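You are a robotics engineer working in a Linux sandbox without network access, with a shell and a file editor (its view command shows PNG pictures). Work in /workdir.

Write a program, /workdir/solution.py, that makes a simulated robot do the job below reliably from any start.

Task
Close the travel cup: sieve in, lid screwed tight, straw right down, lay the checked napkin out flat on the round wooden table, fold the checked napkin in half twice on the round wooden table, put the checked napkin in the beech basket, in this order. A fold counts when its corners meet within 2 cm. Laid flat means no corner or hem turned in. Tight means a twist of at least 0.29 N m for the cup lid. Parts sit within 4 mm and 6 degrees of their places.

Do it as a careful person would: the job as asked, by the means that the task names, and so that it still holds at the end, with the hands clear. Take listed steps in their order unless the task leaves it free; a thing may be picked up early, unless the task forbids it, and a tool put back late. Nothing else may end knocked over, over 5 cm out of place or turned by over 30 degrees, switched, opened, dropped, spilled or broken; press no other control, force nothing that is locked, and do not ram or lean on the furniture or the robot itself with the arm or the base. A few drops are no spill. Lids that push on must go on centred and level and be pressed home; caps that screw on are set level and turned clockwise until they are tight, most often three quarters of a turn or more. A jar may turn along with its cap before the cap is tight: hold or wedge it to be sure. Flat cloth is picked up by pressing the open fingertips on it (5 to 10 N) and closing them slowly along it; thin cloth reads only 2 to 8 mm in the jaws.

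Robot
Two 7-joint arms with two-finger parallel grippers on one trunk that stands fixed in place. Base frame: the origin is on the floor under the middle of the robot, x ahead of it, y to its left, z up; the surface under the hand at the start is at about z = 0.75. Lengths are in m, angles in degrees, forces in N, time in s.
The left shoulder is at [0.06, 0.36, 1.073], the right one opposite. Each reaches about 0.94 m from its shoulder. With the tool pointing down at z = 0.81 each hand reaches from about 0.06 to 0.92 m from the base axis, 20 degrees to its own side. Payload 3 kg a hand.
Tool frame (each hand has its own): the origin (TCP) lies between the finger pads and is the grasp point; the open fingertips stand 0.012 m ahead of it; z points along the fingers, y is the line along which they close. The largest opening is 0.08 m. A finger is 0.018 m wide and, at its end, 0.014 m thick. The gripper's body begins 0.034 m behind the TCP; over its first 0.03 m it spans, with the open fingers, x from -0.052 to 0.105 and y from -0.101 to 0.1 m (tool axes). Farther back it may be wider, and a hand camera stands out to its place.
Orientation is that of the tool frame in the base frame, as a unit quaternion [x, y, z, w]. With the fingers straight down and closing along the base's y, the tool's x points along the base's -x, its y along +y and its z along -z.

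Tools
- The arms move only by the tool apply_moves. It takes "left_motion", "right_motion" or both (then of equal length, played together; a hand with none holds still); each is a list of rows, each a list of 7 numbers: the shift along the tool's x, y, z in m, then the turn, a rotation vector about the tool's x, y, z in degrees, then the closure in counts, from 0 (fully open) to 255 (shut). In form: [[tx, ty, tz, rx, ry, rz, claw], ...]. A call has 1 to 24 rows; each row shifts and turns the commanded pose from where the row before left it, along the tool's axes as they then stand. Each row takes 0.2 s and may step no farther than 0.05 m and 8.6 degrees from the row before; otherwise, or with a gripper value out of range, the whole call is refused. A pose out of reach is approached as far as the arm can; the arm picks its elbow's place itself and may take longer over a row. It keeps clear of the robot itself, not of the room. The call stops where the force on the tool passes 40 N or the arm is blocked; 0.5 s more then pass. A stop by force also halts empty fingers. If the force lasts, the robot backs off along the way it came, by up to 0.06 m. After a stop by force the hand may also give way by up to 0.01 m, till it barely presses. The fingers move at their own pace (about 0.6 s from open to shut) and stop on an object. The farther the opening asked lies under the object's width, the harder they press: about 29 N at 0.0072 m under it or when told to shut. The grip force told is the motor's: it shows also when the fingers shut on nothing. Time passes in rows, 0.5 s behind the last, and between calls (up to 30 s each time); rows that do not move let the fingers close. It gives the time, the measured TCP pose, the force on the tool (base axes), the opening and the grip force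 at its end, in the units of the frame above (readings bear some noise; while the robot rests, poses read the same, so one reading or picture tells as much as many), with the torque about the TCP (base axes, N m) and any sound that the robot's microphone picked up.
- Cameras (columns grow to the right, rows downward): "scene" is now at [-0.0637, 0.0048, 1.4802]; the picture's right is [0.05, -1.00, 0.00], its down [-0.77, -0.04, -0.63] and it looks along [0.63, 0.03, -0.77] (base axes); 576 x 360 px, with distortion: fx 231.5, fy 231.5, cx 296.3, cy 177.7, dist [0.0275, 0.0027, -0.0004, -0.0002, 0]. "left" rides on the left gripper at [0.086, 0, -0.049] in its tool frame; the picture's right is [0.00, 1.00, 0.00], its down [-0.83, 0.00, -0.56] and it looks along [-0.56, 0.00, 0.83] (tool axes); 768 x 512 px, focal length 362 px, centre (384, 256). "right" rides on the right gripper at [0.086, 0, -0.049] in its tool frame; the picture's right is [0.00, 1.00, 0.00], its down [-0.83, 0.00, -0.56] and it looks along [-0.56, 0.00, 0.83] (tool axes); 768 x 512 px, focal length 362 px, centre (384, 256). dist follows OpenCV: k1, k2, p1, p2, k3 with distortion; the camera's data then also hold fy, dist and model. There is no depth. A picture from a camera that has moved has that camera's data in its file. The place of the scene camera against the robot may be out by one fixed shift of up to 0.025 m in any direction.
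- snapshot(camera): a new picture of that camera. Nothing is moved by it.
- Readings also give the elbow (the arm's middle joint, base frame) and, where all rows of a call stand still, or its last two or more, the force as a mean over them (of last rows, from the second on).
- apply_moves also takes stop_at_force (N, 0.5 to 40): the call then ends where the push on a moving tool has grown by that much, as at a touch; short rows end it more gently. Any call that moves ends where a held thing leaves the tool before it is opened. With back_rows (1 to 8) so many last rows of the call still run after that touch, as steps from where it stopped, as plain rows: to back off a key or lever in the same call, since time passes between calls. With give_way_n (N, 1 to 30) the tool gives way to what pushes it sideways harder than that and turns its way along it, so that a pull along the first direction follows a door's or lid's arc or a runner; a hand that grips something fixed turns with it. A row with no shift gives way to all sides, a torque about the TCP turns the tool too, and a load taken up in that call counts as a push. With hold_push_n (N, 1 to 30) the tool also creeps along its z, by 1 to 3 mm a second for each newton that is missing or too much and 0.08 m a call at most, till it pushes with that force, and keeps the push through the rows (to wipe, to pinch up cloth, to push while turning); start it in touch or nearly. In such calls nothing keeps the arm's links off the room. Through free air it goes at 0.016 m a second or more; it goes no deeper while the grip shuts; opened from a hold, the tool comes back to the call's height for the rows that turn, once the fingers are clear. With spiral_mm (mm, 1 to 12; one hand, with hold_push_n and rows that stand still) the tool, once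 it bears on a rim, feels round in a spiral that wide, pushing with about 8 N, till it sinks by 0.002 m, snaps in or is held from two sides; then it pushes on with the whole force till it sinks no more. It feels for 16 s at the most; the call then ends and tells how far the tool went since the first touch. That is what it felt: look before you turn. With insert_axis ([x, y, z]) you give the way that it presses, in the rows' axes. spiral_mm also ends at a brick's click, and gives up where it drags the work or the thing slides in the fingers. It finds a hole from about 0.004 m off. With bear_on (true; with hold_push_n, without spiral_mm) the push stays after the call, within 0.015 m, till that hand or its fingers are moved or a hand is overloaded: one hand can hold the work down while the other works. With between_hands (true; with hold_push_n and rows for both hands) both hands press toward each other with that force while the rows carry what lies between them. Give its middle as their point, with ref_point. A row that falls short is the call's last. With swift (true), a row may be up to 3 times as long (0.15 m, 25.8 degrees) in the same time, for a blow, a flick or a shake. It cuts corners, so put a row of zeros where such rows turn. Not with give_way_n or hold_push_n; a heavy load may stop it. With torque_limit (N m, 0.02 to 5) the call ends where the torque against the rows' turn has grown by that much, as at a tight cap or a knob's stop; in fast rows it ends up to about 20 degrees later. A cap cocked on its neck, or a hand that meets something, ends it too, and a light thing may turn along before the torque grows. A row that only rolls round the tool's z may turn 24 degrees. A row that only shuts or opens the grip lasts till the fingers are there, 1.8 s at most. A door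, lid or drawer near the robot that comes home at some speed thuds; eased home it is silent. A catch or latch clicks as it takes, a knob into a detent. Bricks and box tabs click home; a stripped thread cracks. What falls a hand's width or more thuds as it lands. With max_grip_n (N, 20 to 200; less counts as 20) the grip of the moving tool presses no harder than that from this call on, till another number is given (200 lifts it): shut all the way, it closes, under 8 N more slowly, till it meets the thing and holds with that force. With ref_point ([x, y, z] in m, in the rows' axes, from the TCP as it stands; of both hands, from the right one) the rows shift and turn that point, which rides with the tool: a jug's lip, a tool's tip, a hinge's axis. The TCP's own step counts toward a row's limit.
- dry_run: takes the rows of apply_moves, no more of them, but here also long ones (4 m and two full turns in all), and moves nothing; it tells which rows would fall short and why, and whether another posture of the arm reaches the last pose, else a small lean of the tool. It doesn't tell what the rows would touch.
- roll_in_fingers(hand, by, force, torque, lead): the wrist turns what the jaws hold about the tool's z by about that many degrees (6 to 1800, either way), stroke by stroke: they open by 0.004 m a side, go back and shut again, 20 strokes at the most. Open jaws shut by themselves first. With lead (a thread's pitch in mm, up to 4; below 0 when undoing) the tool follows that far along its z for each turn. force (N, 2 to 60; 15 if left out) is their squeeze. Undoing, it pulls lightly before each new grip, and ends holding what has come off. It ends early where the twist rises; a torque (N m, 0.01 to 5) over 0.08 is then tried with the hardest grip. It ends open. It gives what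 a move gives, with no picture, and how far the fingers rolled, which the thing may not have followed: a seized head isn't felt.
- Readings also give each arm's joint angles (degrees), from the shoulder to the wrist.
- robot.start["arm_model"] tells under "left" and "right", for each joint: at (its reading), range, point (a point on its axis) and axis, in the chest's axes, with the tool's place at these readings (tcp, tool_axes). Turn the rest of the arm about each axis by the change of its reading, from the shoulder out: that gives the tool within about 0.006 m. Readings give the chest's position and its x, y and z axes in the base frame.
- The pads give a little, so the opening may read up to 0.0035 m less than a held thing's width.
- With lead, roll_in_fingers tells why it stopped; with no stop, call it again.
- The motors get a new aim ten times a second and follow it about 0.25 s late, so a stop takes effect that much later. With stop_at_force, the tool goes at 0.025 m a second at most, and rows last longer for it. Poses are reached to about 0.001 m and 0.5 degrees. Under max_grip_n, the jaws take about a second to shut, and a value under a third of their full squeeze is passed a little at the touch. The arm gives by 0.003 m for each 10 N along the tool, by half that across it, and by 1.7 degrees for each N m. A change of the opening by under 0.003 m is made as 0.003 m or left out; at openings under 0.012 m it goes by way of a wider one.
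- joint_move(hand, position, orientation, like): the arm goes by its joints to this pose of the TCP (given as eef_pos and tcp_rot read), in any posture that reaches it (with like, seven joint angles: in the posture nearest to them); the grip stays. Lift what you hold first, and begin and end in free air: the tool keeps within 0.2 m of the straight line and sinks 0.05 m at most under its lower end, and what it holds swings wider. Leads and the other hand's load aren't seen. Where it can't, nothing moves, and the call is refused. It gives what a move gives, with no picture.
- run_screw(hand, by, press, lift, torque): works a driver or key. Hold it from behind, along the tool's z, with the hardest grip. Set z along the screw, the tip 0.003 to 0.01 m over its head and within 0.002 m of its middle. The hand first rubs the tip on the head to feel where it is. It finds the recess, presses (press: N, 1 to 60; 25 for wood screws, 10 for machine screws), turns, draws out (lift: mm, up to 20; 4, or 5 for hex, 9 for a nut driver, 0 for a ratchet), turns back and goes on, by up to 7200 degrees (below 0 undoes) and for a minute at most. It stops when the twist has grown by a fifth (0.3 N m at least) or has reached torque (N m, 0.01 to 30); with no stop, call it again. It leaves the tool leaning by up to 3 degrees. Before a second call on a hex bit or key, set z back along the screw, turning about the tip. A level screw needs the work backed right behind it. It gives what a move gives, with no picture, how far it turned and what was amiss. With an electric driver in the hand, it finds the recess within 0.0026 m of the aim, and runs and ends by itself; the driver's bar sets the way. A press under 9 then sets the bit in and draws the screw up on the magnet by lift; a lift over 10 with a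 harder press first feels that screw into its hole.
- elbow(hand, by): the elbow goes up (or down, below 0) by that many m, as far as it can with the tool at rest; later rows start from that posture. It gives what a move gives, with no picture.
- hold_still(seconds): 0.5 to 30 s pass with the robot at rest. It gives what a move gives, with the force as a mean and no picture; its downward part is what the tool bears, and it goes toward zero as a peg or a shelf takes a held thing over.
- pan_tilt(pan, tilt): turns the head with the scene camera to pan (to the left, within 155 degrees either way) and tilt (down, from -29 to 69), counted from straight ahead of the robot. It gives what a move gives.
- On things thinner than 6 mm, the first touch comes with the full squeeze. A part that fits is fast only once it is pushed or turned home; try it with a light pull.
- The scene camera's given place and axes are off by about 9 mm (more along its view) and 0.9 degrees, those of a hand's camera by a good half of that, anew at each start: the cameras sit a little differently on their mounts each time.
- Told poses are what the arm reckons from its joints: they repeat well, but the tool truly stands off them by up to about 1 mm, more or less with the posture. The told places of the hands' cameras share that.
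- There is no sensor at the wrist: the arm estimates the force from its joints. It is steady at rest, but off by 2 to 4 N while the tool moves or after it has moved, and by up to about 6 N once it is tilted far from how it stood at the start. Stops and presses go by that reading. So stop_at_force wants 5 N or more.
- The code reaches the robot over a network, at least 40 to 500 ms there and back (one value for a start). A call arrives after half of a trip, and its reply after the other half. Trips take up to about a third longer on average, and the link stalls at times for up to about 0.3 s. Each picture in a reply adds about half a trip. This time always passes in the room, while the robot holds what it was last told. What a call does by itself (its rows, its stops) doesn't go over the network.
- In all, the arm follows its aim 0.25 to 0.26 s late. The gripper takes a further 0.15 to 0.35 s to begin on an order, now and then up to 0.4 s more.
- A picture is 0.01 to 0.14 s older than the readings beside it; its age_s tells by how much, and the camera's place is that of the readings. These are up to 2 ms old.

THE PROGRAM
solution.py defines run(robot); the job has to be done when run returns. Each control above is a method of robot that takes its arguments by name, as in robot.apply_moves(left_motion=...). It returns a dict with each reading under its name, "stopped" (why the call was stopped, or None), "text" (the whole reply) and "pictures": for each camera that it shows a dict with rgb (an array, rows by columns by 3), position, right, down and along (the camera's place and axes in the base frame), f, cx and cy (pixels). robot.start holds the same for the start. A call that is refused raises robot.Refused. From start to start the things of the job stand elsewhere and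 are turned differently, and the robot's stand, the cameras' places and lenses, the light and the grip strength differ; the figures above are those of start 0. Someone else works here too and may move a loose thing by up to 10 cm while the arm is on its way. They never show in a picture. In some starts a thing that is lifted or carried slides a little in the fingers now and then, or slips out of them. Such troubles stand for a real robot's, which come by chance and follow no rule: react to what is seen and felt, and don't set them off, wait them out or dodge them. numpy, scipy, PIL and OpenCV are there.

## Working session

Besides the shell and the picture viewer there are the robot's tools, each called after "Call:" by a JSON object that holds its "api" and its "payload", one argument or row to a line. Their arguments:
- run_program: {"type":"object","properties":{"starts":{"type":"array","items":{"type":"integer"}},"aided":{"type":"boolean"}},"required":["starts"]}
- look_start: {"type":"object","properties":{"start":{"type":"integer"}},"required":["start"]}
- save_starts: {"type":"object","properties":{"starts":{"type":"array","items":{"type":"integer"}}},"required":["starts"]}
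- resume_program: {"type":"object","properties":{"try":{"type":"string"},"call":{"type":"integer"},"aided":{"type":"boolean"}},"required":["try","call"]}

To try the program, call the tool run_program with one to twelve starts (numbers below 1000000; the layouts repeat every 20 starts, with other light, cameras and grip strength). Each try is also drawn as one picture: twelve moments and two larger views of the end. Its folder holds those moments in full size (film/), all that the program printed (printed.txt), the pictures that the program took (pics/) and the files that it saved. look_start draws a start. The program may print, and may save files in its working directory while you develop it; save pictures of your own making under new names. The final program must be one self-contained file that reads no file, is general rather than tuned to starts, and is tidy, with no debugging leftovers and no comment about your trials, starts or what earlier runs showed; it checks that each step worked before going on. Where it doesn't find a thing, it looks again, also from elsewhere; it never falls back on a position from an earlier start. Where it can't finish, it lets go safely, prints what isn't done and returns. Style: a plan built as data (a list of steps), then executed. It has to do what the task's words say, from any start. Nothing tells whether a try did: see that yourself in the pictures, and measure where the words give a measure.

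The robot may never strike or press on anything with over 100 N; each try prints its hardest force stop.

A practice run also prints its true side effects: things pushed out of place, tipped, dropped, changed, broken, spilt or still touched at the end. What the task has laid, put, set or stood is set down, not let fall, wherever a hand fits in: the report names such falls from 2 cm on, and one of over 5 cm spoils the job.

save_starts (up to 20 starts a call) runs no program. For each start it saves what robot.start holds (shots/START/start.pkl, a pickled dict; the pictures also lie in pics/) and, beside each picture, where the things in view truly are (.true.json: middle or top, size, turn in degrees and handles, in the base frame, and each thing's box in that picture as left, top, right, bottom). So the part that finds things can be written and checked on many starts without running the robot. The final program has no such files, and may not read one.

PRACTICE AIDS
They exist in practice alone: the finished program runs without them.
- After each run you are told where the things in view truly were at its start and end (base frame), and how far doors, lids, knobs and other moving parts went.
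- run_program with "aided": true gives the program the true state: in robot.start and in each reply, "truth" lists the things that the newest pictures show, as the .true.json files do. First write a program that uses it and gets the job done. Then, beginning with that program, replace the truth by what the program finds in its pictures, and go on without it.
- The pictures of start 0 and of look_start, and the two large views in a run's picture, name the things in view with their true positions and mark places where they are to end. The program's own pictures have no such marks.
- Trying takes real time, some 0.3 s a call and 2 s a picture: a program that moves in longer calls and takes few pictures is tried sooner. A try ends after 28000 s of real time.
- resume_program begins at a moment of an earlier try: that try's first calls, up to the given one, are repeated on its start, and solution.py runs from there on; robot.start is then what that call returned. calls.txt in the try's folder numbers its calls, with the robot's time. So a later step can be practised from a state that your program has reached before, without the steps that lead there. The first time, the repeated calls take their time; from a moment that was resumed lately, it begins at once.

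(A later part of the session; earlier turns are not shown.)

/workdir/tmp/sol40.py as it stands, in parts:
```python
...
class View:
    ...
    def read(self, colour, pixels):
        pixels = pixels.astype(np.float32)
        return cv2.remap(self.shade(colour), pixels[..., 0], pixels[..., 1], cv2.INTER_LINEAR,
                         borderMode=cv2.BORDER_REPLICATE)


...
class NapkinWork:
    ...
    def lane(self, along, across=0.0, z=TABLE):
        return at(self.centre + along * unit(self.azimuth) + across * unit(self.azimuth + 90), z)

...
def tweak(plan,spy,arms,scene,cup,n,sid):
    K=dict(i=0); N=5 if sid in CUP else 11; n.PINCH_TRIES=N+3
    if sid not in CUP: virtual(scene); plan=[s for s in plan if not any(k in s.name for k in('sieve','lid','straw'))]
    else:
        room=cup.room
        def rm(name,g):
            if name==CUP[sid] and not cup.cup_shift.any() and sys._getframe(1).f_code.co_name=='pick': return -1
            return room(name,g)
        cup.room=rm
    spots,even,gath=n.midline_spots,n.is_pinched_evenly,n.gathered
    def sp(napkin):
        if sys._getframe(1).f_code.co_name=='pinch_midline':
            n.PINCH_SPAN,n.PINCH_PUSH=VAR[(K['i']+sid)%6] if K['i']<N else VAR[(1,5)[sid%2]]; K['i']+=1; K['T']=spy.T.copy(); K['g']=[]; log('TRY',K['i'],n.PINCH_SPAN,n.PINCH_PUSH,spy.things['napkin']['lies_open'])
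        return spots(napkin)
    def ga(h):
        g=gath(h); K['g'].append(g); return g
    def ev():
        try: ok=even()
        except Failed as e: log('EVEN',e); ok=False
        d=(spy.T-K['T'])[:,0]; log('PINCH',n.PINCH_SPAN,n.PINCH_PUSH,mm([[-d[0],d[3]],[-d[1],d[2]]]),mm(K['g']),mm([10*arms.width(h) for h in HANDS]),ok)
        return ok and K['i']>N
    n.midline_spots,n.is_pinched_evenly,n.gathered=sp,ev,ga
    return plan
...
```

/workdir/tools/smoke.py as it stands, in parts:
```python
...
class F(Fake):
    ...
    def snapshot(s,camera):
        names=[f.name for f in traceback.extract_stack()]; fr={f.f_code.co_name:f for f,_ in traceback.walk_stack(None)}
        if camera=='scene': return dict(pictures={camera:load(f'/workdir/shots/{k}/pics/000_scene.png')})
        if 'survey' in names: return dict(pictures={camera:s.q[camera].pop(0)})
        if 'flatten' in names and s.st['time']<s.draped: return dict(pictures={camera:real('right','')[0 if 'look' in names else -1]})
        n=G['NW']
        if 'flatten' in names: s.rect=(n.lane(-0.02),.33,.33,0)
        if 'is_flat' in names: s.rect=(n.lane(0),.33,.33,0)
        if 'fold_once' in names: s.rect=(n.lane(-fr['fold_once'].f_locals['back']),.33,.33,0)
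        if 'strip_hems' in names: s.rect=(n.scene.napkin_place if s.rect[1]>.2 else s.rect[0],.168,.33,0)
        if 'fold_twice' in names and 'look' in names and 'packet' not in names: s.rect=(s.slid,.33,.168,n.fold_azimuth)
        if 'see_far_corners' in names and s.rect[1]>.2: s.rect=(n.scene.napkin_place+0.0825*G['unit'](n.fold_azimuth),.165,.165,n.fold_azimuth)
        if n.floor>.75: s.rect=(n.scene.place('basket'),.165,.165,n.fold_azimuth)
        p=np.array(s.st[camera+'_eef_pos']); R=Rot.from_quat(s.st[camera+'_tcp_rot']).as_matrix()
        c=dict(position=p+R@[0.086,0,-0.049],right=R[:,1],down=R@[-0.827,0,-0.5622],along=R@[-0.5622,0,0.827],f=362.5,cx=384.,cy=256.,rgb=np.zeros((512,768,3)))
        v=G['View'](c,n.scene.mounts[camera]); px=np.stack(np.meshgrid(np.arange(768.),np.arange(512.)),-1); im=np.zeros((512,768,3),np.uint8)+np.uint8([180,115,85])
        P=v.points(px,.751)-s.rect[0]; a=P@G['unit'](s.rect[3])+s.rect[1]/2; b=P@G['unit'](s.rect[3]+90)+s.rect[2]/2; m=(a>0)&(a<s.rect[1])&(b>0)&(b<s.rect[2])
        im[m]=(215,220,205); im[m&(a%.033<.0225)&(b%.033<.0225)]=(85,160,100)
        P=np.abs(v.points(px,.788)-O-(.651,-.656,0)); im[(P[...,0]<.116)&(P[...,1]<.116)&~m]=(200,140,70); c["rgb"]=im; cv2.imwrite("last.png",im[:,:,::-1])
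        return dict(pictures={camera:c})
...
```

```bash
cd /workdir; python3 - <<'E'
p='tools/smoke.py'; s=open(p).read()
s=s.replace("if 'fold_once' in names: s.rect=(n.lane(-fr['fold_once'].f_locals['back']),.33,.33,0)","if 'draw_within_reach' in names: s.rect=(n.lane(-fr['draw_within_reach'].f_locals['back']),.33,.33,0)")
open(p,'w').write(s)
E
sed -i 's/N=5 if sid in CUP else 11/N=1/; s/K\[.T.\]=spy.T.copy()/K["T"]=spy.T=np.zeros((4,3)); spy.things["napkin"]=dict(lies_open=1,top_z=1)/; s/^CUP=.*/CUP={}/' solution.py; for k in 10 15; do python3 tools/smoke.py $k > tmp/s10.txt 2>&1; grep -v '^$' tmp/s10.txt | grep -v 'pinch_midline' | cut -c1-150 | tail -22; grep 'SAY\|PINCH\|TRY\|EVEN' tmp/dry/log.txt | cut -c1-200; grep -m1 'take_up<scoop<take_end' tmp/dry/log.txt | cut -c1-200; done; cp tmp/sol40.py solution.py
```

```text
REACH right -0.0 [ 0.386 -0.615  0.834] ['stow', 'lay_in_basket', 'go', 'move', 'feel', 'follow', 'call']
robot time 281 cpu 20
NEAR l:follow<carry<fold_once (0.0069, '[549,-211,851]')
NEAR r:follow<carry<fold_once (0.0082, '[549,-519,796]')
NEAR r:follow<land<take_up<scoop<take_end<fold_twice (0.0128, '[570,-452,767]')
NEAR r:follow<press<land<take_up<scoop<take_end<fold_twice (0.0128, '[570,-452,767]')
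NEAR r:follow<take_up<scoop<take_end<fold_twice (0.0128, '[579,-450,767]')
NEAR l:follow<carry_over<fold_twice (0.0102, '[652,-292,827]')
NEAR r:follow<press<slide<glide<slide_to_edge<stow (0.0122, '[527,-434,766]')
SAY 10
SAY undone 0 t 3
TRY 1 0.07 20 1
PINCH 0.07 20 [[0,0],[0,0]] [[33,33],[33,33]] [20,20] True
TRY 2 0.06 12 1
PINCH 0.06 12 [[0,0],[0,0]] [[33,33],[33,33]] [20,20] True
SAY F1 [[0,0],[0,0]]
SAY F2 0 [0,0,0],[0,0,0],[0,0,0] 1 [0,0]
SAY IN 0 [0,0,0],[0,0,0],[0,0,0] 1 [0,0]
SAY undone 0 t 281
#73 t128 take_up<scoop<take_end l[579,-307,767] F[0,0,0] T0.0 w0.002 g0 q[6,-15,6,134,2,61,10] r[606,-444,767] F[0,0,0] T0.0 w0.002 g0 q[8,11,5,101,-1,69,13]  
robot time 285 cpu 19
NEAR l:follow<carry<fold_once (0.0069, '[513,-210,796]')
NEAR r:follow<land<draw_top<even_out<fold_once (0.0124, '[514,-501,767]')
NEAR r:follow<press<land<draw_top<even_out<fold_once (0.0124, '[514,-501,767]')
NEAR r:follow<draw_top<even_out<fold_once (0.0124, '[516,-501,767]')
NEAR l:follow<press<lay_flap<fold_twice (0.0131, '[525,-224,772]')
NEAR l:follow<lay_flap<fold_twice (0.013, '[525,-224,777]')
SAY 15
SAY undone 0 t 3
TRY 1 0.06 7 1
PINCH 0.06 7 [[0,0],[0,0]] [[33,33],[33,33]] [20,20] True
TRY 2 0.052 10 1
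PINCH 0.052 10 [[0,0],[0,0]] [[33,33],[33,33]] [20,20] True
SAY F1 [[0,0],[0,0]]
SAY F2 0 [0,0,0],[0,0,0],[0,0,0] 1 [0,0]
SAY IN 0 [0,0,0],[0,0,0],[0,0,0] 1 [0,0]
SAY undone 0 t 285
#76 t135 take_up<scoop<take_end l[457,-227,767] F[0,0,0] T0.0 w0.002 g0 q[12,-11,6,134,1,56,17] r[457,-367,767] F[0,0,0] T0.0 w0.002 g0 q[9,1,5,111,0,68,14]  
```

Call:
{"api": "run_program", "payload": {
  "starts": [0,1,2,3,4,5,6,8,9,10,14,15],
  "aided": true
}}

```text
start 0: the program ran to its end; ended at 762 s after 381 calls; force stops 0; side effects: none; picture: runs/040_start0/film.png
truly, at the start (base frame, m): travel cup middle [0.611, -0.141, 0.814], turned -90.0 degrees; pip sieve middle [0.708, -0.143, 0.773], turned -90.0 degrees; drinking straw middle [0.711, -0.056, 0.849], turned -90.0 degrees; cup lid middle [0.611, -0.054, 0.774], turned -90.0 degrees; checked napkin middle [0.548, -0.379, 0.767], its own corners [[0.65, -0.32, 0.752], [0.642, -0.41, 0.751], [0.563, -0.534, 0.751], [0.457, -0.339, 0.752]], 32% lying open; round wooden table top [0.833, -0.381, 0.75], turned -90.0 degrees; beech basket inside top [0.651, -0.656, 0.755], turned -90.0 degrees; cup tray middle [0.656, -0.101, 0.772], turned -90.0 degrees
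truly, at the end (base frame, m): travel cup middle [0.612, -0.142, 0.814], turned -90.0 degrees; drinking straw middle [0.611, -0.142, 0.853], turned -90.0 degrees; cup lid middle [0.612, -0.142, 0.883], turned 10.0 degrees; checked napkin middle [0.605, -0.352, 0.753], its own corners [[0.695, -0.398, 0.751], [0.721, -0.418, 0.751], [0.706, -0.424, 0.755], [0.682, -0.368, 0.751]], 31% lying open; round wooden table top [0.833, -0.381, 0.75], turned -90.0 degrees; beech basket inside top [0.651, -0.656, 0.755], turned -90.0 degrees; beech basket middle [0.651, -0.656, 0.77], turned -90.0 degrees; cup tray middle [0.656, -0.101, 0.772], turned -90.0 degrees

start 1: the program ran to its end; ended at 838 s after 408 calls; force stops 0; side effects: none; picture: runs/040_start1/film.png
truly, at the start (base frame, m): travel cup middle [0.661, -0.041, 0.814], turned -90.0 degrees; pip sieve middle [0.758, -0.043, 0.773], turned -90.0 degrees; drinking straw middle [0.761, 0.044, 0.849], turned -90.0 degrees; cup lid middle [0.661, 0.046, 0.774], turned -90.0 degrees; checked napkin middle [0.598, -0.279, 0.767], its own corners [[0.7, -0.22, 0.752], [0.692, -0.31, 0.751], [0.613, -0.434, 0.751], [0.507, -0.239, 0.752]], 32% lying open; round wooden table top [0.883, -0.281, 0.75], turned -90.0 degrees; beech basket inside top [0.701, -0.556, 0.755], turned -90.0 degrees; cup tray middle [0.706, -0.001, 0.772], turned -90.0 degrees
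truly, at the end (base frame, m): travel cup middle [0.663, -0.042, 0.814], turned -91.0 degrees; drinking straw middle [0.663, -0.042, 0.853], turned -92.0 degrees; cup lid middle [0.663, -0.042, 0.883], turned 4.0 degrees; checked napkin middle [0.622, -0.264, 0.754], its own corners [[0.667, -0.377, 0.751], [0.668, -0.357, 0.766], [0.654, -0.349, 0.76], [0.698, -0.309, 0.751]], 27% lying open; round wooden table top [0.883, -0.281, 0.75], turned -90.0 degrees; beech basket inside top [0.701, -0.559, 0.755], turned -89.0 degrees; beech basket middle [0.701, -0.559, 0.77], turned -89.0 degrees; cup tray middle [0.706, -0.001, 0.772], turned -90.0 degrees

start 2: the program ran to its end; ended at 787 s after 356 calls; force stops 2, the hardest at 40 N; side effects: none; picture: runs/040_start2/film.png
truly, at the start (base frame, m): travel cup middle [0.611, -0.141, 0.814], turned -90.0 degrees; pip sieve middle [0.708, -0.143, 0.773], turned -90.0 degrees; drinking straw middle [0.711, -0.056, 0.849], turned -90.0 degrees; cup lid middle [0.611, -0.054, 0.774], turned -90.0 degrees; checked napkin middle [0.548, -0.379, 0.767], its own corners [[0.65, -0.32, 0.752], [0.642, -0.41, 0.751], [0.563, -0.534, 0.751], [0.457, -0.339, 0.752]], 32% lying open; round wooden table top [0.833, -0.381, 0.75], turned -90.0 degrees; beech basket inside top [0.651, -0.656, 0.755], turned -90.0 degrees; cup tray middle [0.656, -0.101, 0.772], turned -90.0 degrees
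truly, at the end (base frame, m): travel cup middle [0.601, -0.143, 0.814], turned -82.0 degrees; drinking straw middle [0.69, -0.07, 0.849], turned -94.0 degrees; cup lid middle [0.592, -0.061, 0.774], turned -95.0 degrees; checked napkin middle [0.639, -0.664, 0.757], its own corners [[0.562, -0.742, 0.757], [0.565, -0.739, 0.762], [0.564, -0.738, 0.762], [0.562, -0.74, 0.756]], 25% lying open; round wooden table top [0.833, -0.381, 0.75], turned -90.0 degrees; beech basket inside top [0.65, -0.657, 0.755], turned -90.0 degrees; beech basket middle [0.65, -0.657, 0.77], turned -90.0 degrees; cup tray middle [0.63, -0.11, 0.772], turned -96.0 degrees

start 3: the program ran to its end; ended at 1018 s after 412 calls; force stops 1, the hardest at 40 N; side effects: none; picture: runs/040_start3/film.png
truly, at the start (base frame, m): travel cup middle [0.611, -0.141, 0.814], turned -90.0 degrees; pip sieve middle [0.708, -0.143, 0.773], turned -90.0 degrees; drinking straw middle [0.711, -0.056, 0.849], turned -90.0 degrees; cup lid middle [0.611, -0.054, 0.774], turned -90.0 degrees; checked napkin middle [0.548, -0.379, 0.767], its own corners [[0.65, -0.32, 0.752], [0.642, -0.41, 0.751], [0.563, -0.534, 0.751], [0.457, -0.339, 0.752]], 32% lying open; round wooden table top [0.833, -0.381, 0.75], turned -90.0 degrees; beech basket inside top [0.651, -0.656, 0.755], turned -90.0 degrees; cup tray middle [0.656, -0.101, 0.772], turned -90.0 degrees
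truly, at the end (base frame, m): travel cup middle [0.611, -0.141, 0.814], turned -90.0 degrees; pip sieve middle [0.708, -0.143, 0.773], turned -90.0 degrees; drinking straw middle [0.711, -0.056, 0.849], turned -90.0 degrees; cup lid middle [0.611, -0.054, 0.774], turned -90.0 degrees; checked napkin middle [0.664, -0.648, 0.763], its own corners [[0.564, -0.698, 0.758], [0.72, -0.733, 0.758], [0.572, -0.737, 0.756], [0.559, -0.719, 0.759]], 27% lying open; round wooden table top [0.833, -0.381, 0.75], turned -90.0 degrees; beech basket inside top [0.651, -0.659, 0.755], turned -89.0 degrees; beech basket middle [0.651, -0.659, 0.77], turned -89.0 degrees; cup tray middle [0.656, -0.101, 0.772], turned -90.0 degrees

start 4: the program ran to its end; ended at 1157 s after 511 calls; force stops 2, the hardest at 40 N; side effects: none; picture: runs/040_start4/film.png
truly, at the start (base frame, m): travel cup middle [0.611, -0.091, 0.814], turned -90.0 degrees; pip sieve middle [0.708, -0.093, 0.773], turned -90.0 degrees; drinking straw middle [0.711, -0.006, 0.849], turned -90.0 degrees; cup lid middle [0.611, -0.004, 0.774], turned -90.0 degrees; checked napkin middle [0.548, -0.329, 0.767], its own corners [[0.65, -0.27, 0.752], [0.642, -0.36, 0.751], [0.563, -0.484, 0.751], [0.457, -0.289, 0.752]], 32% lying open; round wooden table top [0.833, -0.331, 0.75], turned -90.0 degrees; beech basket inside top [0.651, -0.606, 0.755], turned -90.0 degrees
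truly, at the end (base frame, m): travel cup middle [0.612, -0.093, 0.814], turned -91.0 degrees; drinking straw middle [0.611, -0.093, 0.853], turned -90.0 degrees; cup lid middle [0.612, -0.093, 0.883], turned -2.0 degrees; checked napkin middle [0.63, -0.628, 0.757], its own corners [[0.56, -0.717, 0.756], [0.568, -0.714, 0.758], [0.571, -0.708, 0.759], [0.561, -0.713, 0.756]], 26% lying open; round wooden table top [0.833, -0.331, 0.75], turned -90.0 degrees; beech basket inside top [0.64, -0.618, 0.755], turned -85.0 degrees; beech basket middle [0.64, -0.618, 0.77], turned -85.0 degrees; cup tray middle [0.656, -0.051, 0.772], turned -90.0 degrees

start 5: the program ran to its end; ended at 869 s after 445 calls; force stops 0; side effects: none; picture: runs/040_start5/film.png
truly, at the start (base frame, m): travel cup middle [0.661, -0.191, 0.814], turned -90.0 degrees; pip sieve middle [0.758, -0.193, 0.773], turned -90.0 degrees; drinking straw middle [0.761, -0.106, 0.849], turned -90.0 degrees; cup lid middle [0.661, -0.104, 0.774], turned -90.0 degrees; checked napkin middle [0.598, -0.429, 0.767], its own corners [[0.7, -0.37, 0.752], [0.692, -0.46, 0.751], [0.613, -0.584, 0.751], [0.507, -0.389, 0.752]], 32% lying open; round wooden table top [0.883, -0.431, 0.75], turned -90.0 degrees; beech basket inside top [0.701, -0.706, 0.755], turned -90.0 degrees
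truly, at the end (base frame, m): travel cup middle [0.608, -0.166, 0.814], turned -89.0 degrees; drinking straw middle [0.607, -0.166, 0.853], turned -95.0 degrees; cup lid middle [0.608, -0.166, 0.883], turned -6.0 degrees; checked napkin middle [0.697, -0.717, 0.757], its own corners [[0.619, -0.792, 0.757], [0.626, -0.792, 0.764], [0.626, -0.784, 0.762], [0.62, -0.792, 0.756]], 26% lying open; round wooden table top [0.883, -0.431, 0.75], turned -90.0 degrees; beech basket inside top [0.706, -0.708, 0.755], turned -91.0 degrees; beech basket middle [0.706, -0.708, 0.77], turned -91.0 degrees; cup tray middle [0.68, -0.148, 0.772], turned -95.0 degrees

start 6: the program ran to its end; ended at 253 s after 116 calls; force stops 1, the hardest at 40 N; side effects: none; picture: runs/040_start6/film.png
truly, at the start (base frame, m): travel cup middle [0.611, -0.141, 0.814], turned -90.0 degrees; pip sieve middle [0.708, -0.143, 0.773], turned -90.0 degrees; drinking straw middle [0.711, -0.056, 0.849], turned -90.0 degrees; cup lid middle [0.611, -0.054, 0.774], turned -90.0 degrees; checked napkin middle [0.548, -0.379, 0.767], its own corners [[0.65, -0.32, 0.752], [0.642, -0.41, 0.751], [0.563, -0.534, 0.751], [0.457, -0.339, 0.752]], 32% lying open; round wooden table top [0.833, -0.381, 0.75], turned -90.0 degrees; beech basket inside top [0.651, -0.656, 0.755], turned -90.0 degrees; cup tray middle [0.656, -0.101, 0.772], turned -90.0 degrees
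truly, at the end (base frame, m): travel cup middle [0.611, -0.141, 0.814], turned -90.0 degrees; cup lid middle [0.611, -0.054, 0.774], turned -90.0 degrees; checked napkin middle [0.464, -0.383, 0.757], its own corners [[0.474, -0.215, 0.751], [0.432, -0.509, 0.75], [0.421, -0.54, 0.751], [0.462, -0.218, 0.751]], 22% lying open; beech basket inside top [0.655, -0.658, 0.755], turned -91.0 degrees; beech basket middle [0.655, -0.658, 0.77], turned -91.0 degrees; cup tray middle [0.656, -0.101, 0.772], turned -90.0 degrees

start 8: the program ran to its end; ended at 528 s after 248 calls; force stops 0; side effects: none; picture: runs/040_start8/film.png
truly, at the start (base frame, m): travel cup middle [0.611, -0.141, 0.814], turned -90.0 degrees; pip sieve middle [0.708, -0.143, 0.773], turned -90.0 degrees; drinking straw middle [0.711, -0.056, 0.849], turned -90.0 degrees; cup lid middle [0.611, -0.054, 0.774], turned -90.0 degrees; checked napkin middle [0.548, -0.379, 0.767], its own corners [[0.65, -0.32, 0.752], [0.642, -0.41, 0.751], [0.563, -0.534, 0.751], [0.457, -0.339, 0.752]], 32% lying open; round wooden table top [0.833, -0.381, 0.75], turned -90.0 degrees; beech basket inside top [0.651, -0.656, 0.755], turned -90.0 degrees; cup tray middle [0.656, -0.101, 0.772], turned -90.0 degrees
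truly, at the end (base frame, m): travel cup middle [0.61, -0.139, 0.814], turned -94.0 degrees; drinking straw middle [0.609, -0.139, 0.853], turned -91.0 degrees; cup lid middle [0.61, -0.139, 0.883], turned -7.0 degrees; checked napkin middle [0.523, -0.374, 0.755], its own corners [[0.528, -0.207, 0.751], [0.539, -0.534, 0.751], [0.534, -0.543, 0.751], [0.505, -0.214, 0.75]], 25% lying open; round wooden table top [0.833, -0.381, 0.75], turned -90.0 degrees; beech basket inside top [0.651, -0.656, 0.755], turned -90.0 degrees; beech basket middle [0.651, -0.656, 0.77], turned -90.0 degrees; cup tray middle [0.656, -0.101, 0.772], turned -90.0 degrees

start 9: the program ran to its end; ended at 730 s after 285 calls; force stops 2, the hardest at 59 N; side effects: none; picture: runs/040_start9/film.png
truly, at the start (base frame, m): travel cup middle [0.661, -0.091, 0.814], turned -90.0 degrees; pip sieve middle [0.758, -0.093, 0.773], turned -90.0 degrees; drinking straw middle [0.761, -0.006, 0.849], turned -90.0 degrees; cup lid middle [0.661, -0.004, 0.774], turned -90.0 degrees; checked napkin middle [0.598, -0.329, 0.767], its own corners [[0.7, -0.27, 0.752], [0.692, -0.36, 0.751], [0.613, -0.484, 0.751], [0.507, -0.289, 0.752]], 32% lying open; round wooden table top [0.883, -0.331, 0.75], turned -90.0 degrees; beech basket inside top [0.701, -0.606, 0.755], turned -90.0 degrees
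truly, at the end (base frame, m): travel cup middle [0.661, -0.091, 0.814], turned -90.0 degrees; pip sieve middle [0.758, -0.093, 0.773], turned -90.0 degrees; drinking straw middle [0.761, -0.006, 0.849], turned -90.0 degrees; cup lid middle [0.661, -0.004, 0.774], turned -90.0 degrees; checked napkin middle [0.494, -0.318, 0.753], its own corners [[0.548, -0.122, 0.751], [0.616, -0.449, 0.751], [0.517, -0.512, 0.757], [0.578, -0.187, 0.754]], 55% lying open; round wooden table top [0.883, -0.331, 0.75], turned -90.0 degrees; beech basket inside top [0.704, -0.61, 0.755], turned -89.0 degrees; cup tray middle [0.706, -0.051, 0.772], turned -90.0 degrees; beech basket middle [0.704, -0.61, 0.77], turned -89.0 degrees

start 10: the program ran to its end; ended at 881 s after 364 calls; force stops 5, the hardest at 40 N; side effects: none; picture: runs/040_start10/film.png
truly, at the start (base frame, m): travel cup middle [0.511, -0.041, 0.814], turned -90.0 degrees; pip sieve middle [0.608, -0.043, 0.773], turned -90.0 degrees; drinking straw middle [0.611, 0.044, 0.849], turned -90.0 degrees; cup lid middle [0.511, 0.046, 0.774], turned -90.0 degrees; checked napkin middle [0.448, -0.279, 0.767], its own corners [[0.55, -0.22, 0.752], [0.542, -0.31, 0.751], [0.463, -0.434, 0.751], [0.357, -0.239, 0.752]], 32% lying open; round wooden table top [0.733, -0.281, 0.75], turned -90.0 degrees; beech basket inside top [0.551, -0.556, 0.755], turned -90.0 degrees; cup tray middle [0.556, -0.001, 0.772], turned -90.0 degrees
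truly, at the end (base frame, m): travel cup middle [0.511, -0.04, 0.814], turned -90.0 degrees; pip sieve middle [0.608, -0.042, 0.773], turned -91.0 degrees; drinking straw middle [0.612, 0.045, 0.849], turned -91.0 degrees; cup lid middle [0.511, 0.047, 0.774], turned -90.0 degrees; checked napkin middle [0.354, -0.282, 0.755], its own corners [[0.484, -0.154, 0.751], [0.364, -0.469, 0.751], [0.409, -0.444, 0.757], [0.408, -0.111, 0.753]], 47% lying open; round wooden table top [0.733, -0.281, 0.75], turned -90.0 degrees; beech basket inside top [0.551, -0.558, 0.755], turned -90.0 degrees; beech basket middle [0.551, -0.558, 0.77], turned -90.0 degrees; cup tray middle [0.556, 0.0, 0.772], turned -91.0 degrees

start 14: the program ran to its end; ended at 713 s after 259 calls; force stops 3, the hardest at 58 N; side effects: none; picture: runs/040_start14/film.png
truly, at the start (base frame, m): travel cup middle [0.611, -0.141, 0.814], turned -90.0 degrees; pip sieve middle [0.708, -0.143, 0.773], turned -90.0 degrees; drinking straw middle [0.711, -0.056, 0.849], turned -90.0 degrees; cup lid middle [0.611, -0.054, 0.774], turned -90.0 degrees; checked napkin middle [0.548, -0.379, 0.767], its own corners [[0.65, -0.32, 0.752], [0.642, -0.41, 0.751], [0.563, -0.534, 0.751], [0.457, -0.339, 0.752]], 32% lying open; round wooden table top [0.833, -0.381, 0.75], turned -90.0 degrees; beech basket inside top [0.651, -0.656, 0.755], turned -90.0 degrees; cup tray middle [0.656, -0.101, 0.772], turned -90.0 degrees
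truly, at the end (base frame, m): travel cup middle [0.611, -0.141, 0.814], turned -90.0 degrees; pip sieve middle [0.708, -0.143, 0.773], turned -90.0 degrees; drinking straw middle [0.711, -0.056, 0.849], turned -90.0 degrees; cup lid middle [0.611, -0.054, 0.774], turned -90.0 degrees; checked napkin middle [0.45, -0.343, 0.752], its own corners [[0.502, -0.179, 0.757], [0.517, -0.511, 0.751], [0.578, -0.478, 0.751], [0.494, -0.167, 0.759]], 52% lying open; round wooden table top [0.833, -0.381, 0.75], turned -90.0 degrees; beech basket inside top [0.652, -0.664, 0.755], turned -88.0 degrees; cup tray middle [0.656, -0.101, 0.772], turned -90.0 degrees

start 15: the program ran to its end; ended at 999 s after 471 calls; force stops 0; side effects: none; picture: runs/040_start15/film.png
truly, at the start (base frame, m): travel cup middle [0.711, -0.141, 0.814], turned -90.0 degrees; pip sieve middle [0.808, -0.143, 0.773], turned -90.0 degrees; drinking straw middle [0.811, -0.056, 0.849], turned -90.0 degrees; cup lid middle [0.711, -0.054, 0.774], turned -90.0 degrees; checked napkin middle [0.648, -0.379, 0.767], its own corners [[0.75, -0.32, 0.752], [0.742, -0.41, 0.751], [0.663, -0.534, 0.751], [0.557, -0.339, 0.752]], 32% lying open; round wooden table top [0.933, -0.381, 0.75], turned -90.0 degrees; beech basket inside top [0.751, -0.656, 0.755], turned -90.0 degrees; cup tray middle [0.756, -0.101, 0.772], turned -90.0 degrees; blue striped towel middle [0.505, 0.299, 0.619], its own corners [[0.395, 0.35, 0.601], [0.428, 0.234, 0.601], [0.59, 0.3, 0.638], [0.619, 0.356, 0.603]], 25% lying open
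truly, at the end (base frame, m): travel cup middle [0.71, -0.145, 0.814], turned -93.0 degrees; cup lid middle [0.71, -0.145, 0.883], turned -4.0 degrees; checked napkin middle [0.735, -0.667, 0.759], its own corners [[0.662, -0.738, 0.756], [0.661, -0.732, 0.759], [0.654, -0.738, 0.762], [0.67, -0.748, 0.756]], 25% lying open; round wooden table top [0.933, -0.381, 0.75], turned -90.0 degrees; beech basket inside top [0.751, -0.657, 0.755], turned -90.0 degrees; beech basket middle [0.751, -0.657, 0.77], turned -90.0 degrees; cup tray middle [0.756, -0.101, 0.772], turned -90.0 degrees
```

```bash
cd /workdir; for k in 0 1 2 3 4 5 6 8 9 10 14 15; do echo "== $k"; grep 'SAY\|PINCH\|^TRY\|EVEN' runs/040_start$k/log.txt | sed 's/^SAY //; s/^PINCH [0-9.]* [0-9]*//' | tr '\n' ' ' | sed 's/TRY/\n/g' | cut -c1-420; echo; done
```

```text
== 0
0 twist 0.53 undone 0 t 232 FLAT 0.97 [555,-369] 
 1 0.046 12 0.97  [[19,21],[17,18]] [[19,17],[16,17]] [21,21] True 
 2 0.06 12 0.94  [[14,31],[7,16]] [[23,33],[20,19]] [23,21] False 
 3 0.052 18 0.94  [[-4,14],[9,14]] [[22,18],[18,18]] [21,21] True 
 4 0.06 7 0.94  [[17,20],[4,18]] [[28,32],[18,20]] [23,18] True 
 5 0.07 20 0.93  [[28,5],[31,29]] [[33,31],[34,34]] [23,23] True 
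 6 0.06 12 0.9  [[38,-4],[1,21]] [[6,20],[36,23]] [21,21] False 
 7 0.06 12 0.88  [[8,18],[13,25]] [[33,34],[35,34]] [23,23] True F1 [[-30,0],[-5,-1]] Could not fold the napkin twice: a move was stopped: stopped in row 2 (right hand): the held thing left the tool undone 2 t 762 

== 1
1 twist 0.56 Could not put the straw right down: the straw has moved undone 0 t 282 FLAT 0.98 [553,-368] 
 1 0.06 12 0.98  [[20,21],[18,17]] [[15,17],[18,19]] [22,22] True 
 2 0.052 18 0.94  [[8,16],[4,14]] [[16,18],[18,18]] [18,22] True 
 3 0.06 7 0.94  [[23,19],[3,16]] [[29,23],[19,20]] [18,22] True 
 4 0.07 20 0.94  [[13,30],[30,22]] [[30,32],[37,34]] [22,22] True 
 5 0.052 10 0.89  [[10,31],[-10,13]] [[16,35],[25,18]] [22,22] False 
 6 0.052 10 0.86  [[4,2],[-5,16]] [[19,34],[30,17]] [22,22] False 
 7 0.052 10 0.86  [[13,-2],[-8,17]] [[34,24],[26,16]] [22,22] False 
 8 0.052 10 0.86 F1 [[-50,-15],[-9,-3]] Could not fold the napkin twice: a move was stopped: stopped in row 2 (right hand): the held thing left the tool undone 2 t 838 

== 2
2 undone 0 t 54 FLAT 0.98 [554,-369] 
 1 0.052 18 0.98  [[17,24],[18,17]] [[16,20],[15,19]] [19,19] True 
 2 0.06 7 0.96  [[32,16],[12,18]] [[31,17],[15,22]] [22,19] False 
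 3 0.07 20 0.93  [[3,30],[31,27]] [[30,33],[32,34]] [22,22] True 
 4 0.052 10 0.91  [[-1,15],[-12,11]] [[21,19],[16,17]] [19,19] True 
 5 0.046 12 0.93  [[-2,17],[-1,13]] [[18,19],[18,18]] [19,19] True 
 6 0.06 12 0.92  [[18,32],[-4,13]] [[33,35],[17,18]] [22,19] True 
 7 0.052 18 0.92  [[-6,28],[8,16]] [[23,31],[18,19]] [22,19] True 
 8 0.06 7 0.92 
 9 0.07 20 0.93 
 10 0.052 10 0.91 
 11 0.046 12 0.91 
 12 0.06 12 0.92  [[5,11],[2,19]] [[12,15],[26,20]] [15,19] True F1 [[-2,-6],[-3,-7]] F2 9 [4,-2,1],[5,1,8],[2,-2,7] 0.762 [593,-422] IN 7 [0,-2,1],[3,1,6],[2,2,6] 0.768 [562,-740] undone 0 t 787 

== 3
3 undone 0 t 63 FLAT 0.97 [555,-369] 
 1 0.06 7 0.97  [[20,22],[19,16]] [[19,19],[17,18]] [21,21] True 
 2 0.07 20 0.96  [[26,29],[31,29]] [[30,32],[34,34]] [23,23] True 
 3 0.052 10 0.9  [[14,17],[-14,-2]] [[19,29],[21,35]] [17,15] False 
 4 0.046 12 0.92  [[8,15],[-3,16]] [[20,20],[18,18]] [17,21] True 
 5 0.06 12 0.93  [[23,20],[-1,17]] [[32,25],[19,20]] [21,19] True 
 6 0.052 18 0.94  [[11,14],[9,13]] [[18,18],[19,17]] [21,21] True 
 7 0.06 7 0.94  [[22,18],[1,33]] [[32,23],[18,32]] [19,19] False 
 8 0.07 20 0.86  [[6,13],[32,26]] [[33,32],[26,29]] [23,30] True 
 9 0.052 10 0.82  [[-6,-3],[18,14]] [[24,23],[16,30]] [21,25] False 
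 10 0.046 12 0.82  [[-6,-2],[19,6]] [[21,20],[15,30]] [19,25] False 
 11 0.06 12 0.83  [[2,13],[10,32]] [[21,36],[37,28]] [23,21] False 
 12 0.052 10 0.78  [[15,-5],[3,0]] [[7,22],[27,29]] [23,21] False 
 13 0.052 10 0.8  [[-5,-3],[16,-2]] [[24,22],[19,33]] [21,17] False 
 14 0.052 10 0.82 F1 [[-13,16],[58,26]] CHECK SAYS NO F2 85 [-15,1,-3],[49,56,5],[25,3,-4] 0.771 [589,-435] IN 162 [5,21,-1],[161,-14,-1],[13,-18,-3] 0.804 [559,-719] CHECK SAYS NO undone 0 t 1018 

== 4
4 Could not find the things: it does not look right Could not put the sieve in: the sieve does not go onto the cup twist 0.67 undone 0 t 520 FLAT 0.96 [558,-369] 
 1 0.07 20 0.96  [[34,35],[35,22]] [[32,32],[34,20]] [24,21] False 
 2 0.052 10 0.93  [[11,16],[-2,14]] [[23,19],[18,18]] [21,21] True 
 3 0.046 12 0.93  [[6,15],[-2,14]] [[22,19],[18,18]] [21,21] True 
 4 0.06 12 0.93 
 5 0.052 18 0.95  [[15,15],[17,14]] [[21,23],[18,17]] [21,21] True 
 6 0.06 12 0.93 
 7 0.06 12 0.94  [[10,18],[6,37]] [[21,23],[21,31]] [21,21] False 
 8 0.06 12 0.9 F1 [[-5,-7],[-17,-11]] F2 13 [6,-6,1],[7,2,2],[2,6,3] 0.76 [595,-447] IN 15 [-1,-4,0],[7,-1,2],[10,5,3] 0.769 [561,-763] undone 0 t 1157 

== 5
5 twist 0.5 undone 0 t 323 FLAT 0.98 [546,-367] 
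 1 0.052 10 0.97  [[20,21],[19,16]] [[17,19],[17,18]] [20,20] True 
 2 0.046 12 0.95  [[12,18],[13,8]] [[17,18],[17,19]] [20,20] True 
 3 0.06 12 0.96  [[13,16],[5,16]] [[17,20],[18,20]] [17,20] True 
 4 0.052 18 0.97  [[14,13],[11,10]] [[18,19],[17,19]] [20,20] True 
 5 0.06 7 0.94  [[11,11],[10,17]] [[18,24],[16,33]] [20,20] False 
 6 0.052 10 0.93  [[17,9],[-8,11]] [[18,19],[17,18]] [20,17] True F1 [[-7,-6],[-7,-6]] F2 11 [4,-5,0],[6,3,7],[-2,2,5] 0.763 [548,-374] IN 12 [-1,0,1],[6,0,8],[6,8,6] 0.767 [570,-742] undone 0 t 869 

== 6
6 undone 0 t 58 FLAT 0.94 [532,-354] CHECK SAYS NO 
 1 0.046 12 0.93  [[18,18],[19,18]] [[17,17],[21,17]] [23,23] True 
 2 0.06 12 0.91 
 3 0.052 18 0.91 Could not fold the napkin once: the left hand fell short of its place undone 3 t 253 

== 8
8 twist 0.54 undone 0 t 376 FLAT 0.98 [554,-370] 
 1 0.052 18 0.98 Could not fold the napkin once: the left hand fell short of its place undone 3 t 528 

== 9
9 undone 0 t 63 FLAT 0.98 [552,-368] 
 1 0.06 7 0.98  [[20,22],[18,20]] [[18,19],[16,20]] [19,19] True 
 2 0.07 20 0.95  [[31,29],[29,28]] [[31,33],[33,33]] [22,22] True 
 3 0.052 10 0.9  [[-5,13],[7,13]] [[22,22],[33,19]] [19,22] False 
 4 0.046 12 0.89  [[-1,16],[9,11]] [[22,19],[29,23]] [22,19] True 
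 5 0.06 12 0.89 
 6 0.052 18 0.89 
 7 0.06 7 0.89  [[3,28],[14,12]] [[23,35],[31,34]] [22,22] False 
 8 0.07 20 0.87  [[20,26],[18,32]] [[16,38],[33,33]] [22,30] False 
 9 0.052 10 0.84  [[18,21],[-18,23]] [[20,12],[35,34]] [22,19] False 
 10 0.046 12 0.82  [[1,16],[10,13]] [[18,15],[26,16]] [22,22] False 
 11 0.06 12 0.82  [[9,30],[-7,24]] [[21,33],[15,34]] [26,22] False 
 12 0.052 10 0.78  [[-6,18],[-4,23]] [[19,9],[29,37]] [26,22] False 
 13 0.052 10 0.78  [[16,-14],[-9,21]] [[24,7],[34,33]] [30,22] False 
 14 0.052 10 0.84 Could not fold the napkin once: the top layer's corner is not to be seen undone 3 t 730 

== 10
10 undone 0 t 53 FLAT 0.98 [554,-368] 
 1 0.07 20 0.98  [[35,35],[33,20]] [[33,33],[33,18]] [21,21] False 
 2 0.052 10 0.89 
 3 0.046 12 0.91  [[10,19],[16,4]] [[24,23],[32,32]] [21,21] True 
 4 0.06 12 0.87  [[16,24],[2,25]] [[32,36],[17,34]] [21,27] False 
 5 0.052 18 0.84  [[20,25],[-5,25]] [[18,15],[18,36]] [24,27] False 
 6 0.06 7 0.82  [[15,22],[0,22]] [[16,35],[21,34]] [21,24] False 
 7 0.07 20 0.83  [[30,40],[9,24]] [[33,36],[32,36]] [24,24] True 
 8 0.052 10 0.8  [[-2,10],[-7,22]] [[22,37],[18,33]] [27,24] False 
 9 0.046 12 0.81  [[-4,13],[-5,20]] [[38,22],[17,36]] [21,24] False 
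 10 0.06 12 0.82  [[13,12],[-2,36]] [[13,27],[20,6]] [21,24] False 
 11 0.052 18 0.82  [[11,15],[12,4]] [[33,25],[26,33]] [18,27] False 
 12 0.06 12 0.82  [[13,15],[32,22]] [[14,16],[25,33]] [21,33] False 
 13 0.06 12 0.78  [[8,21],[22,23]] [[12,20],[28,22]] [24,21] False 
 14 0.06 12 0.77 Could not fold the napkin once: the fingers keep catching on the cloth undone 3 t 881 

== 14
14 undone 0 t 67 FLAT 0.96 [551,-368] 
 1 0.052 18 0.96  [[19,24],[17,18]] [[17,17],[16,19]] [22,22] True 
 2 0.06 7 0.95  [[12,16],[0,17]] [[19,18],[17,21]] [20,20] True 
 3 0.07 20 0.95  [[31,28],[22,29]] [[31,33],[34,33]] [22,22] True 
 4 0.052 10 0.89 
 5 0.046 12 0.89  [[9,8],[-12,5]] [[16,20],[20,18]] [20,20] True 
 6 0.06 12 0.89  [[22,24],[7,24]] [[32,34],[33,35]] [22,22] True 
 7 0.052 18 0.86  [[19,22],[-3,16]] [[16,13],[16,19]] [24,26] True 
 8 0.06 7 0.84 
 9 0.07 20 0.84 
 10 0.052 10 0.84  [[4,20],[-5,16]] [[19,14],[17,20]] [24,24] True 
 11 0.046 12 0.83  [[0,17],[4,-7]] [[21,13],[14,10]] [26,22] True 
 12 0.06 12 0.86  [[36,24],[19,16]] [[18,20],[19,19]] [18,22] True Could not fold the napkin once: the right hand fell short of its place undone 3 t 713 

== 15
15 twist 0.72 undone 0 t 370 FLAT 0.98 [543,-368] 
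 1 0.06 7 0.96  [[20,20],[18,19]] [[16,19],[17,20]] [22,22] True 
 2 0.07 20 0.97  [[30,29],[32,24]] [[30,31],[33,26]] [22,22] True 
 3 0.052 10 0.92  [[-3,13],[-3,12]] [[19,18],[18,19]] [18,22] True 
 4 0.046 12 0.93  [[2,13],[4,8]] [[16,19],[17,20]] [18,22] True 
 5 0.06 12 0.92  [[11,11],[25,16]] [[21,21],[32,36]] [22,22] True 
 6 0.052 10 0.92  [[18,7],[-13,15]] [[16,23],[33,16]] [22,22] False 
 7 0.052 10 0.92  [[13,2],[12,20]] [[21,23],[33,32]] [18,22] True F1 [[-5,-1],[1,-4]] F2 21 [-13,-11,-1],[-15,-10,2],[-9,-18,5] 0.769 [537,-401] IN 20 [-8,10,0],[-9,16,3],[-16,10,6] 0.776 [570,-748] undone 0 t 998 
```

```bash
cd /workdir; for k in 8 6; do echo == $k; awk '/^TRY/{f=1} f' runs/040_start$k/log.txt | grep -v '^  ' | sed 's/<_run_code.*main//; s/ q\[[-0-9,]*\]//g' | cut -c1-230 | tail -n $([ $k = 8 ] && echo 28 || echo 40) | head -30; done
```

```text
== 8
TRY 1 0.052 18 0.98
#239 t498 travel<land<take_up r[551,-523,835] F[-1,-1,0] T0.3 w0.0522 g0 
#240 t501 travel<land<take_up l[556,-214,834] F[1,-2,2] T0.14 w0.052 g0 
#241 t503 land<take_up<pinch_midline l[556,-214,765] F[2,-1,2] T0.09 w0.052 g0 r[551,-523,768] F[0,-2,0] T-0.02 w0.0522 g0 
#242 t504 land<take_up<pinch_midline l[556,-214,763] F[0,0,8] T0.1 w0.052 g0 r[552,-523,764] F[-2,-4,8] T-0.03 w0.0522 g0 
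#243 t511 take_up<pinch_midline<fold_once l[557,-216,762] F[0,-2,18] T0.18 w0.0069 g4 r[552,-523,764] F[-5,-1,19] T-0.1 w0.0046 g6 
#244 t512 take_up<pinch_midline<fold_once l[556,-213,773] F[0,-3,0] T-0.06 w0.0018 g22 r[551,-523,774] F[0,0,-1] T-0.05 w0.0021 g22 stopped in row 3 (left hand): the held thing left the tool
#245 t514 lift_off<pinch_midline<fold_once l[523,-196,917] F[0,-31,0] T0.06 w0.0018 g22 r[523,-540,913] F[-1,28,-1] T0.09 w0.0021 g22 
Traceback (most recent call last):
<run_path>.Failed: the left hand fell short of its place

SAY Could not fold the napkin once: the left hand fell short of its place
#246 t519 let_go l[524,-197,818] F[0,-29,8] T0.22 w0.0018 g22 
#247 t524 let_go r[523,-543,809] F[0,18,0] T0.05 w0.0018 g23 
#248 t528 let_go l[528,-185,879] F[1,-3,1] T0.01 w0.0499 g0 r[522,-551,879] F[-1,-1,-2] T0.06 w0.0501 g0 
SAY undone 3 t 528
== 6
#85 t182 is_pinched_evenly<ev<pinch_midline r[485,-531,778] F[1,-2,-1] T0.01 w0.0023 g7 
#86 PIC left gathered<ga<<genexpr> [[643,-213,751],[557,-457,751],[340,-539,749],[346,-210,752]] 0.84 0.785
#87 PIC right gathered<ga<<genexpr> [[643,-213,751],[557,-457,751],[340,-539,749],[346,-210,752]] 0.84 0.785
#88 t184 is_pinched_evenly<ev<pinch_midline r[486,-531,777] F[0,-2,-1] T-0.03 w0.0023 g7 
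PINCH 0.046 12 [[18,18],[19,18]] [[17,17],[21,17]] [23,23] True
#89 t185 spread<pinch_midline<fold_once l[494,-225,771] F[0,-1,0] T-0.15 w0.0023 g8 r[486,-531,770] F[1,-3,0] T0.01 w0.0023 g7 
#90 t189 spread<pinch_midline<fold_once l[494,-226,764] F[0,2,8] T-0.06 w0.0453 g0 r[488,-532,764] F[0,-2,6] T-0.04 w0.0451 g0 
#91 t190 spread<pinch_midline<fold_once l[492,-224,817] F[-1,-1,2] T0.0 w0.0462 g0 r[486,-532,819] F[0,0,-1] T0.0 w0.0459 g0 
#92 t192 lift_off<pinch_midline<fold_once l[464,-196,956] F[0,1,0] T-0.08 w0.0462 g0 r[458,-560,959] F[2,-1,-2] T-0.11 w0.0459 g0 
#93 t194 travel<keep_left_clear<look l[398,45,998] F[0,1,1] T0.08 w0.08 g0 
#94 t199 travel<look<pinch_midline r[606,-366,1090] F[0,-2,-1] T-0.22 w0.0799 g0 
#95 PIC right look<pinch_midline<fold_once [[649,-212,751],[563,-457,751],[327,-535,747],[328,-215,746]] 0.91 0.763
#96 t201 travel<look<pinch_midline r[562,-373,1141] F[0,-2,0] T-0.1 w0.0799 g0 
#97 PIC right look<pinch_midline<fold_once [[649,-212,751],[563,-457,751],[327,-535,747],[328,-215,746]] 0.91 0.763
TRY 2 0.06 12 0.91
#98 t206 travel<land<take_up r[490,-537,834] F[1,-2,0] T0.21 w0.0599 g0 
#99 t208 travel<land<take_up l[492,-220,836] F[-2,1,2] T-0.07 w0.0598 g0 
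#100 t210 land<take_up<pinch_midline l[492,-220,772] F[0,1,1] T-0.09 w0.0598 g0 r[489,-537,772] F[0,-2,-2] T-0.03 w0.0599 g0 stopped in row 4 (right hand): the force on the tool passed its limit at 40 N (the readings are from afte
#101 t212 lift_off<pinch_midline<fold_once l[464,-191,912] F[0,0,1] T-0.18 w0.0598 g0 r[461,-566,912] F[-1,-2,-2] T-0.15 w0.0599 g0 
#102 t214 travel<keep_left_clear<look l[398,44,1000] F[-1,2,1] T-0.04 w0.0798 g0 
#103 t219 travel<look<pinch_midline r[605,-366,1090] F[-1,-2,0] T-0.16 w0.0799 g0 
#104 PIC right look<pinch_midline<fold_once [[649,-212,751],[563,-458,751],[327,-535,747],[328,-215,746]] 0.91 0.763
#105 t221 travel<look<pinch_midline r[561,-372,1142] F[-1,-2,-1] T-0.25 w0.0799 g0 
#106 PIC right look<pinch_midline<fold_once [[649,-212,751],[563,-458,751],[327,-535,747],[328,-215,746]] 0.91 0.763
TRY 3 0.052 18 0.91
#107 t225 travel<land<take_up r[489,-538,835] F[0,-2,0] T-0.01 w0.0519 g0 
#108 t228 travel<land<take_up l[491,-219,835] F[-1,0,1] T-0.02 w0.0519 g0 
#109 t230 land<take_up<pinch_midline l[492,-218,768] F[-1,0,1] T0.12 w0.0519 g0 r[488,-539,768] F[0,0,0] T0.04 w0.0519 g0 
#110 t231 land<take_up<pinch_midline l[492,-219,764] F[-1,3,9] T0.04 w0.0519 g0 r[489,-539,763] F[-4,0,6] T0.0 w0.052 g0 
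#111 t237 take_up<pinch_midline<fold_once l[491,-221,764] F[-2,1,18] T0.04 w0.0068 g5 r[489,-539,763] F[-4,-1,17] T0.01 w0.0075 g4 
```

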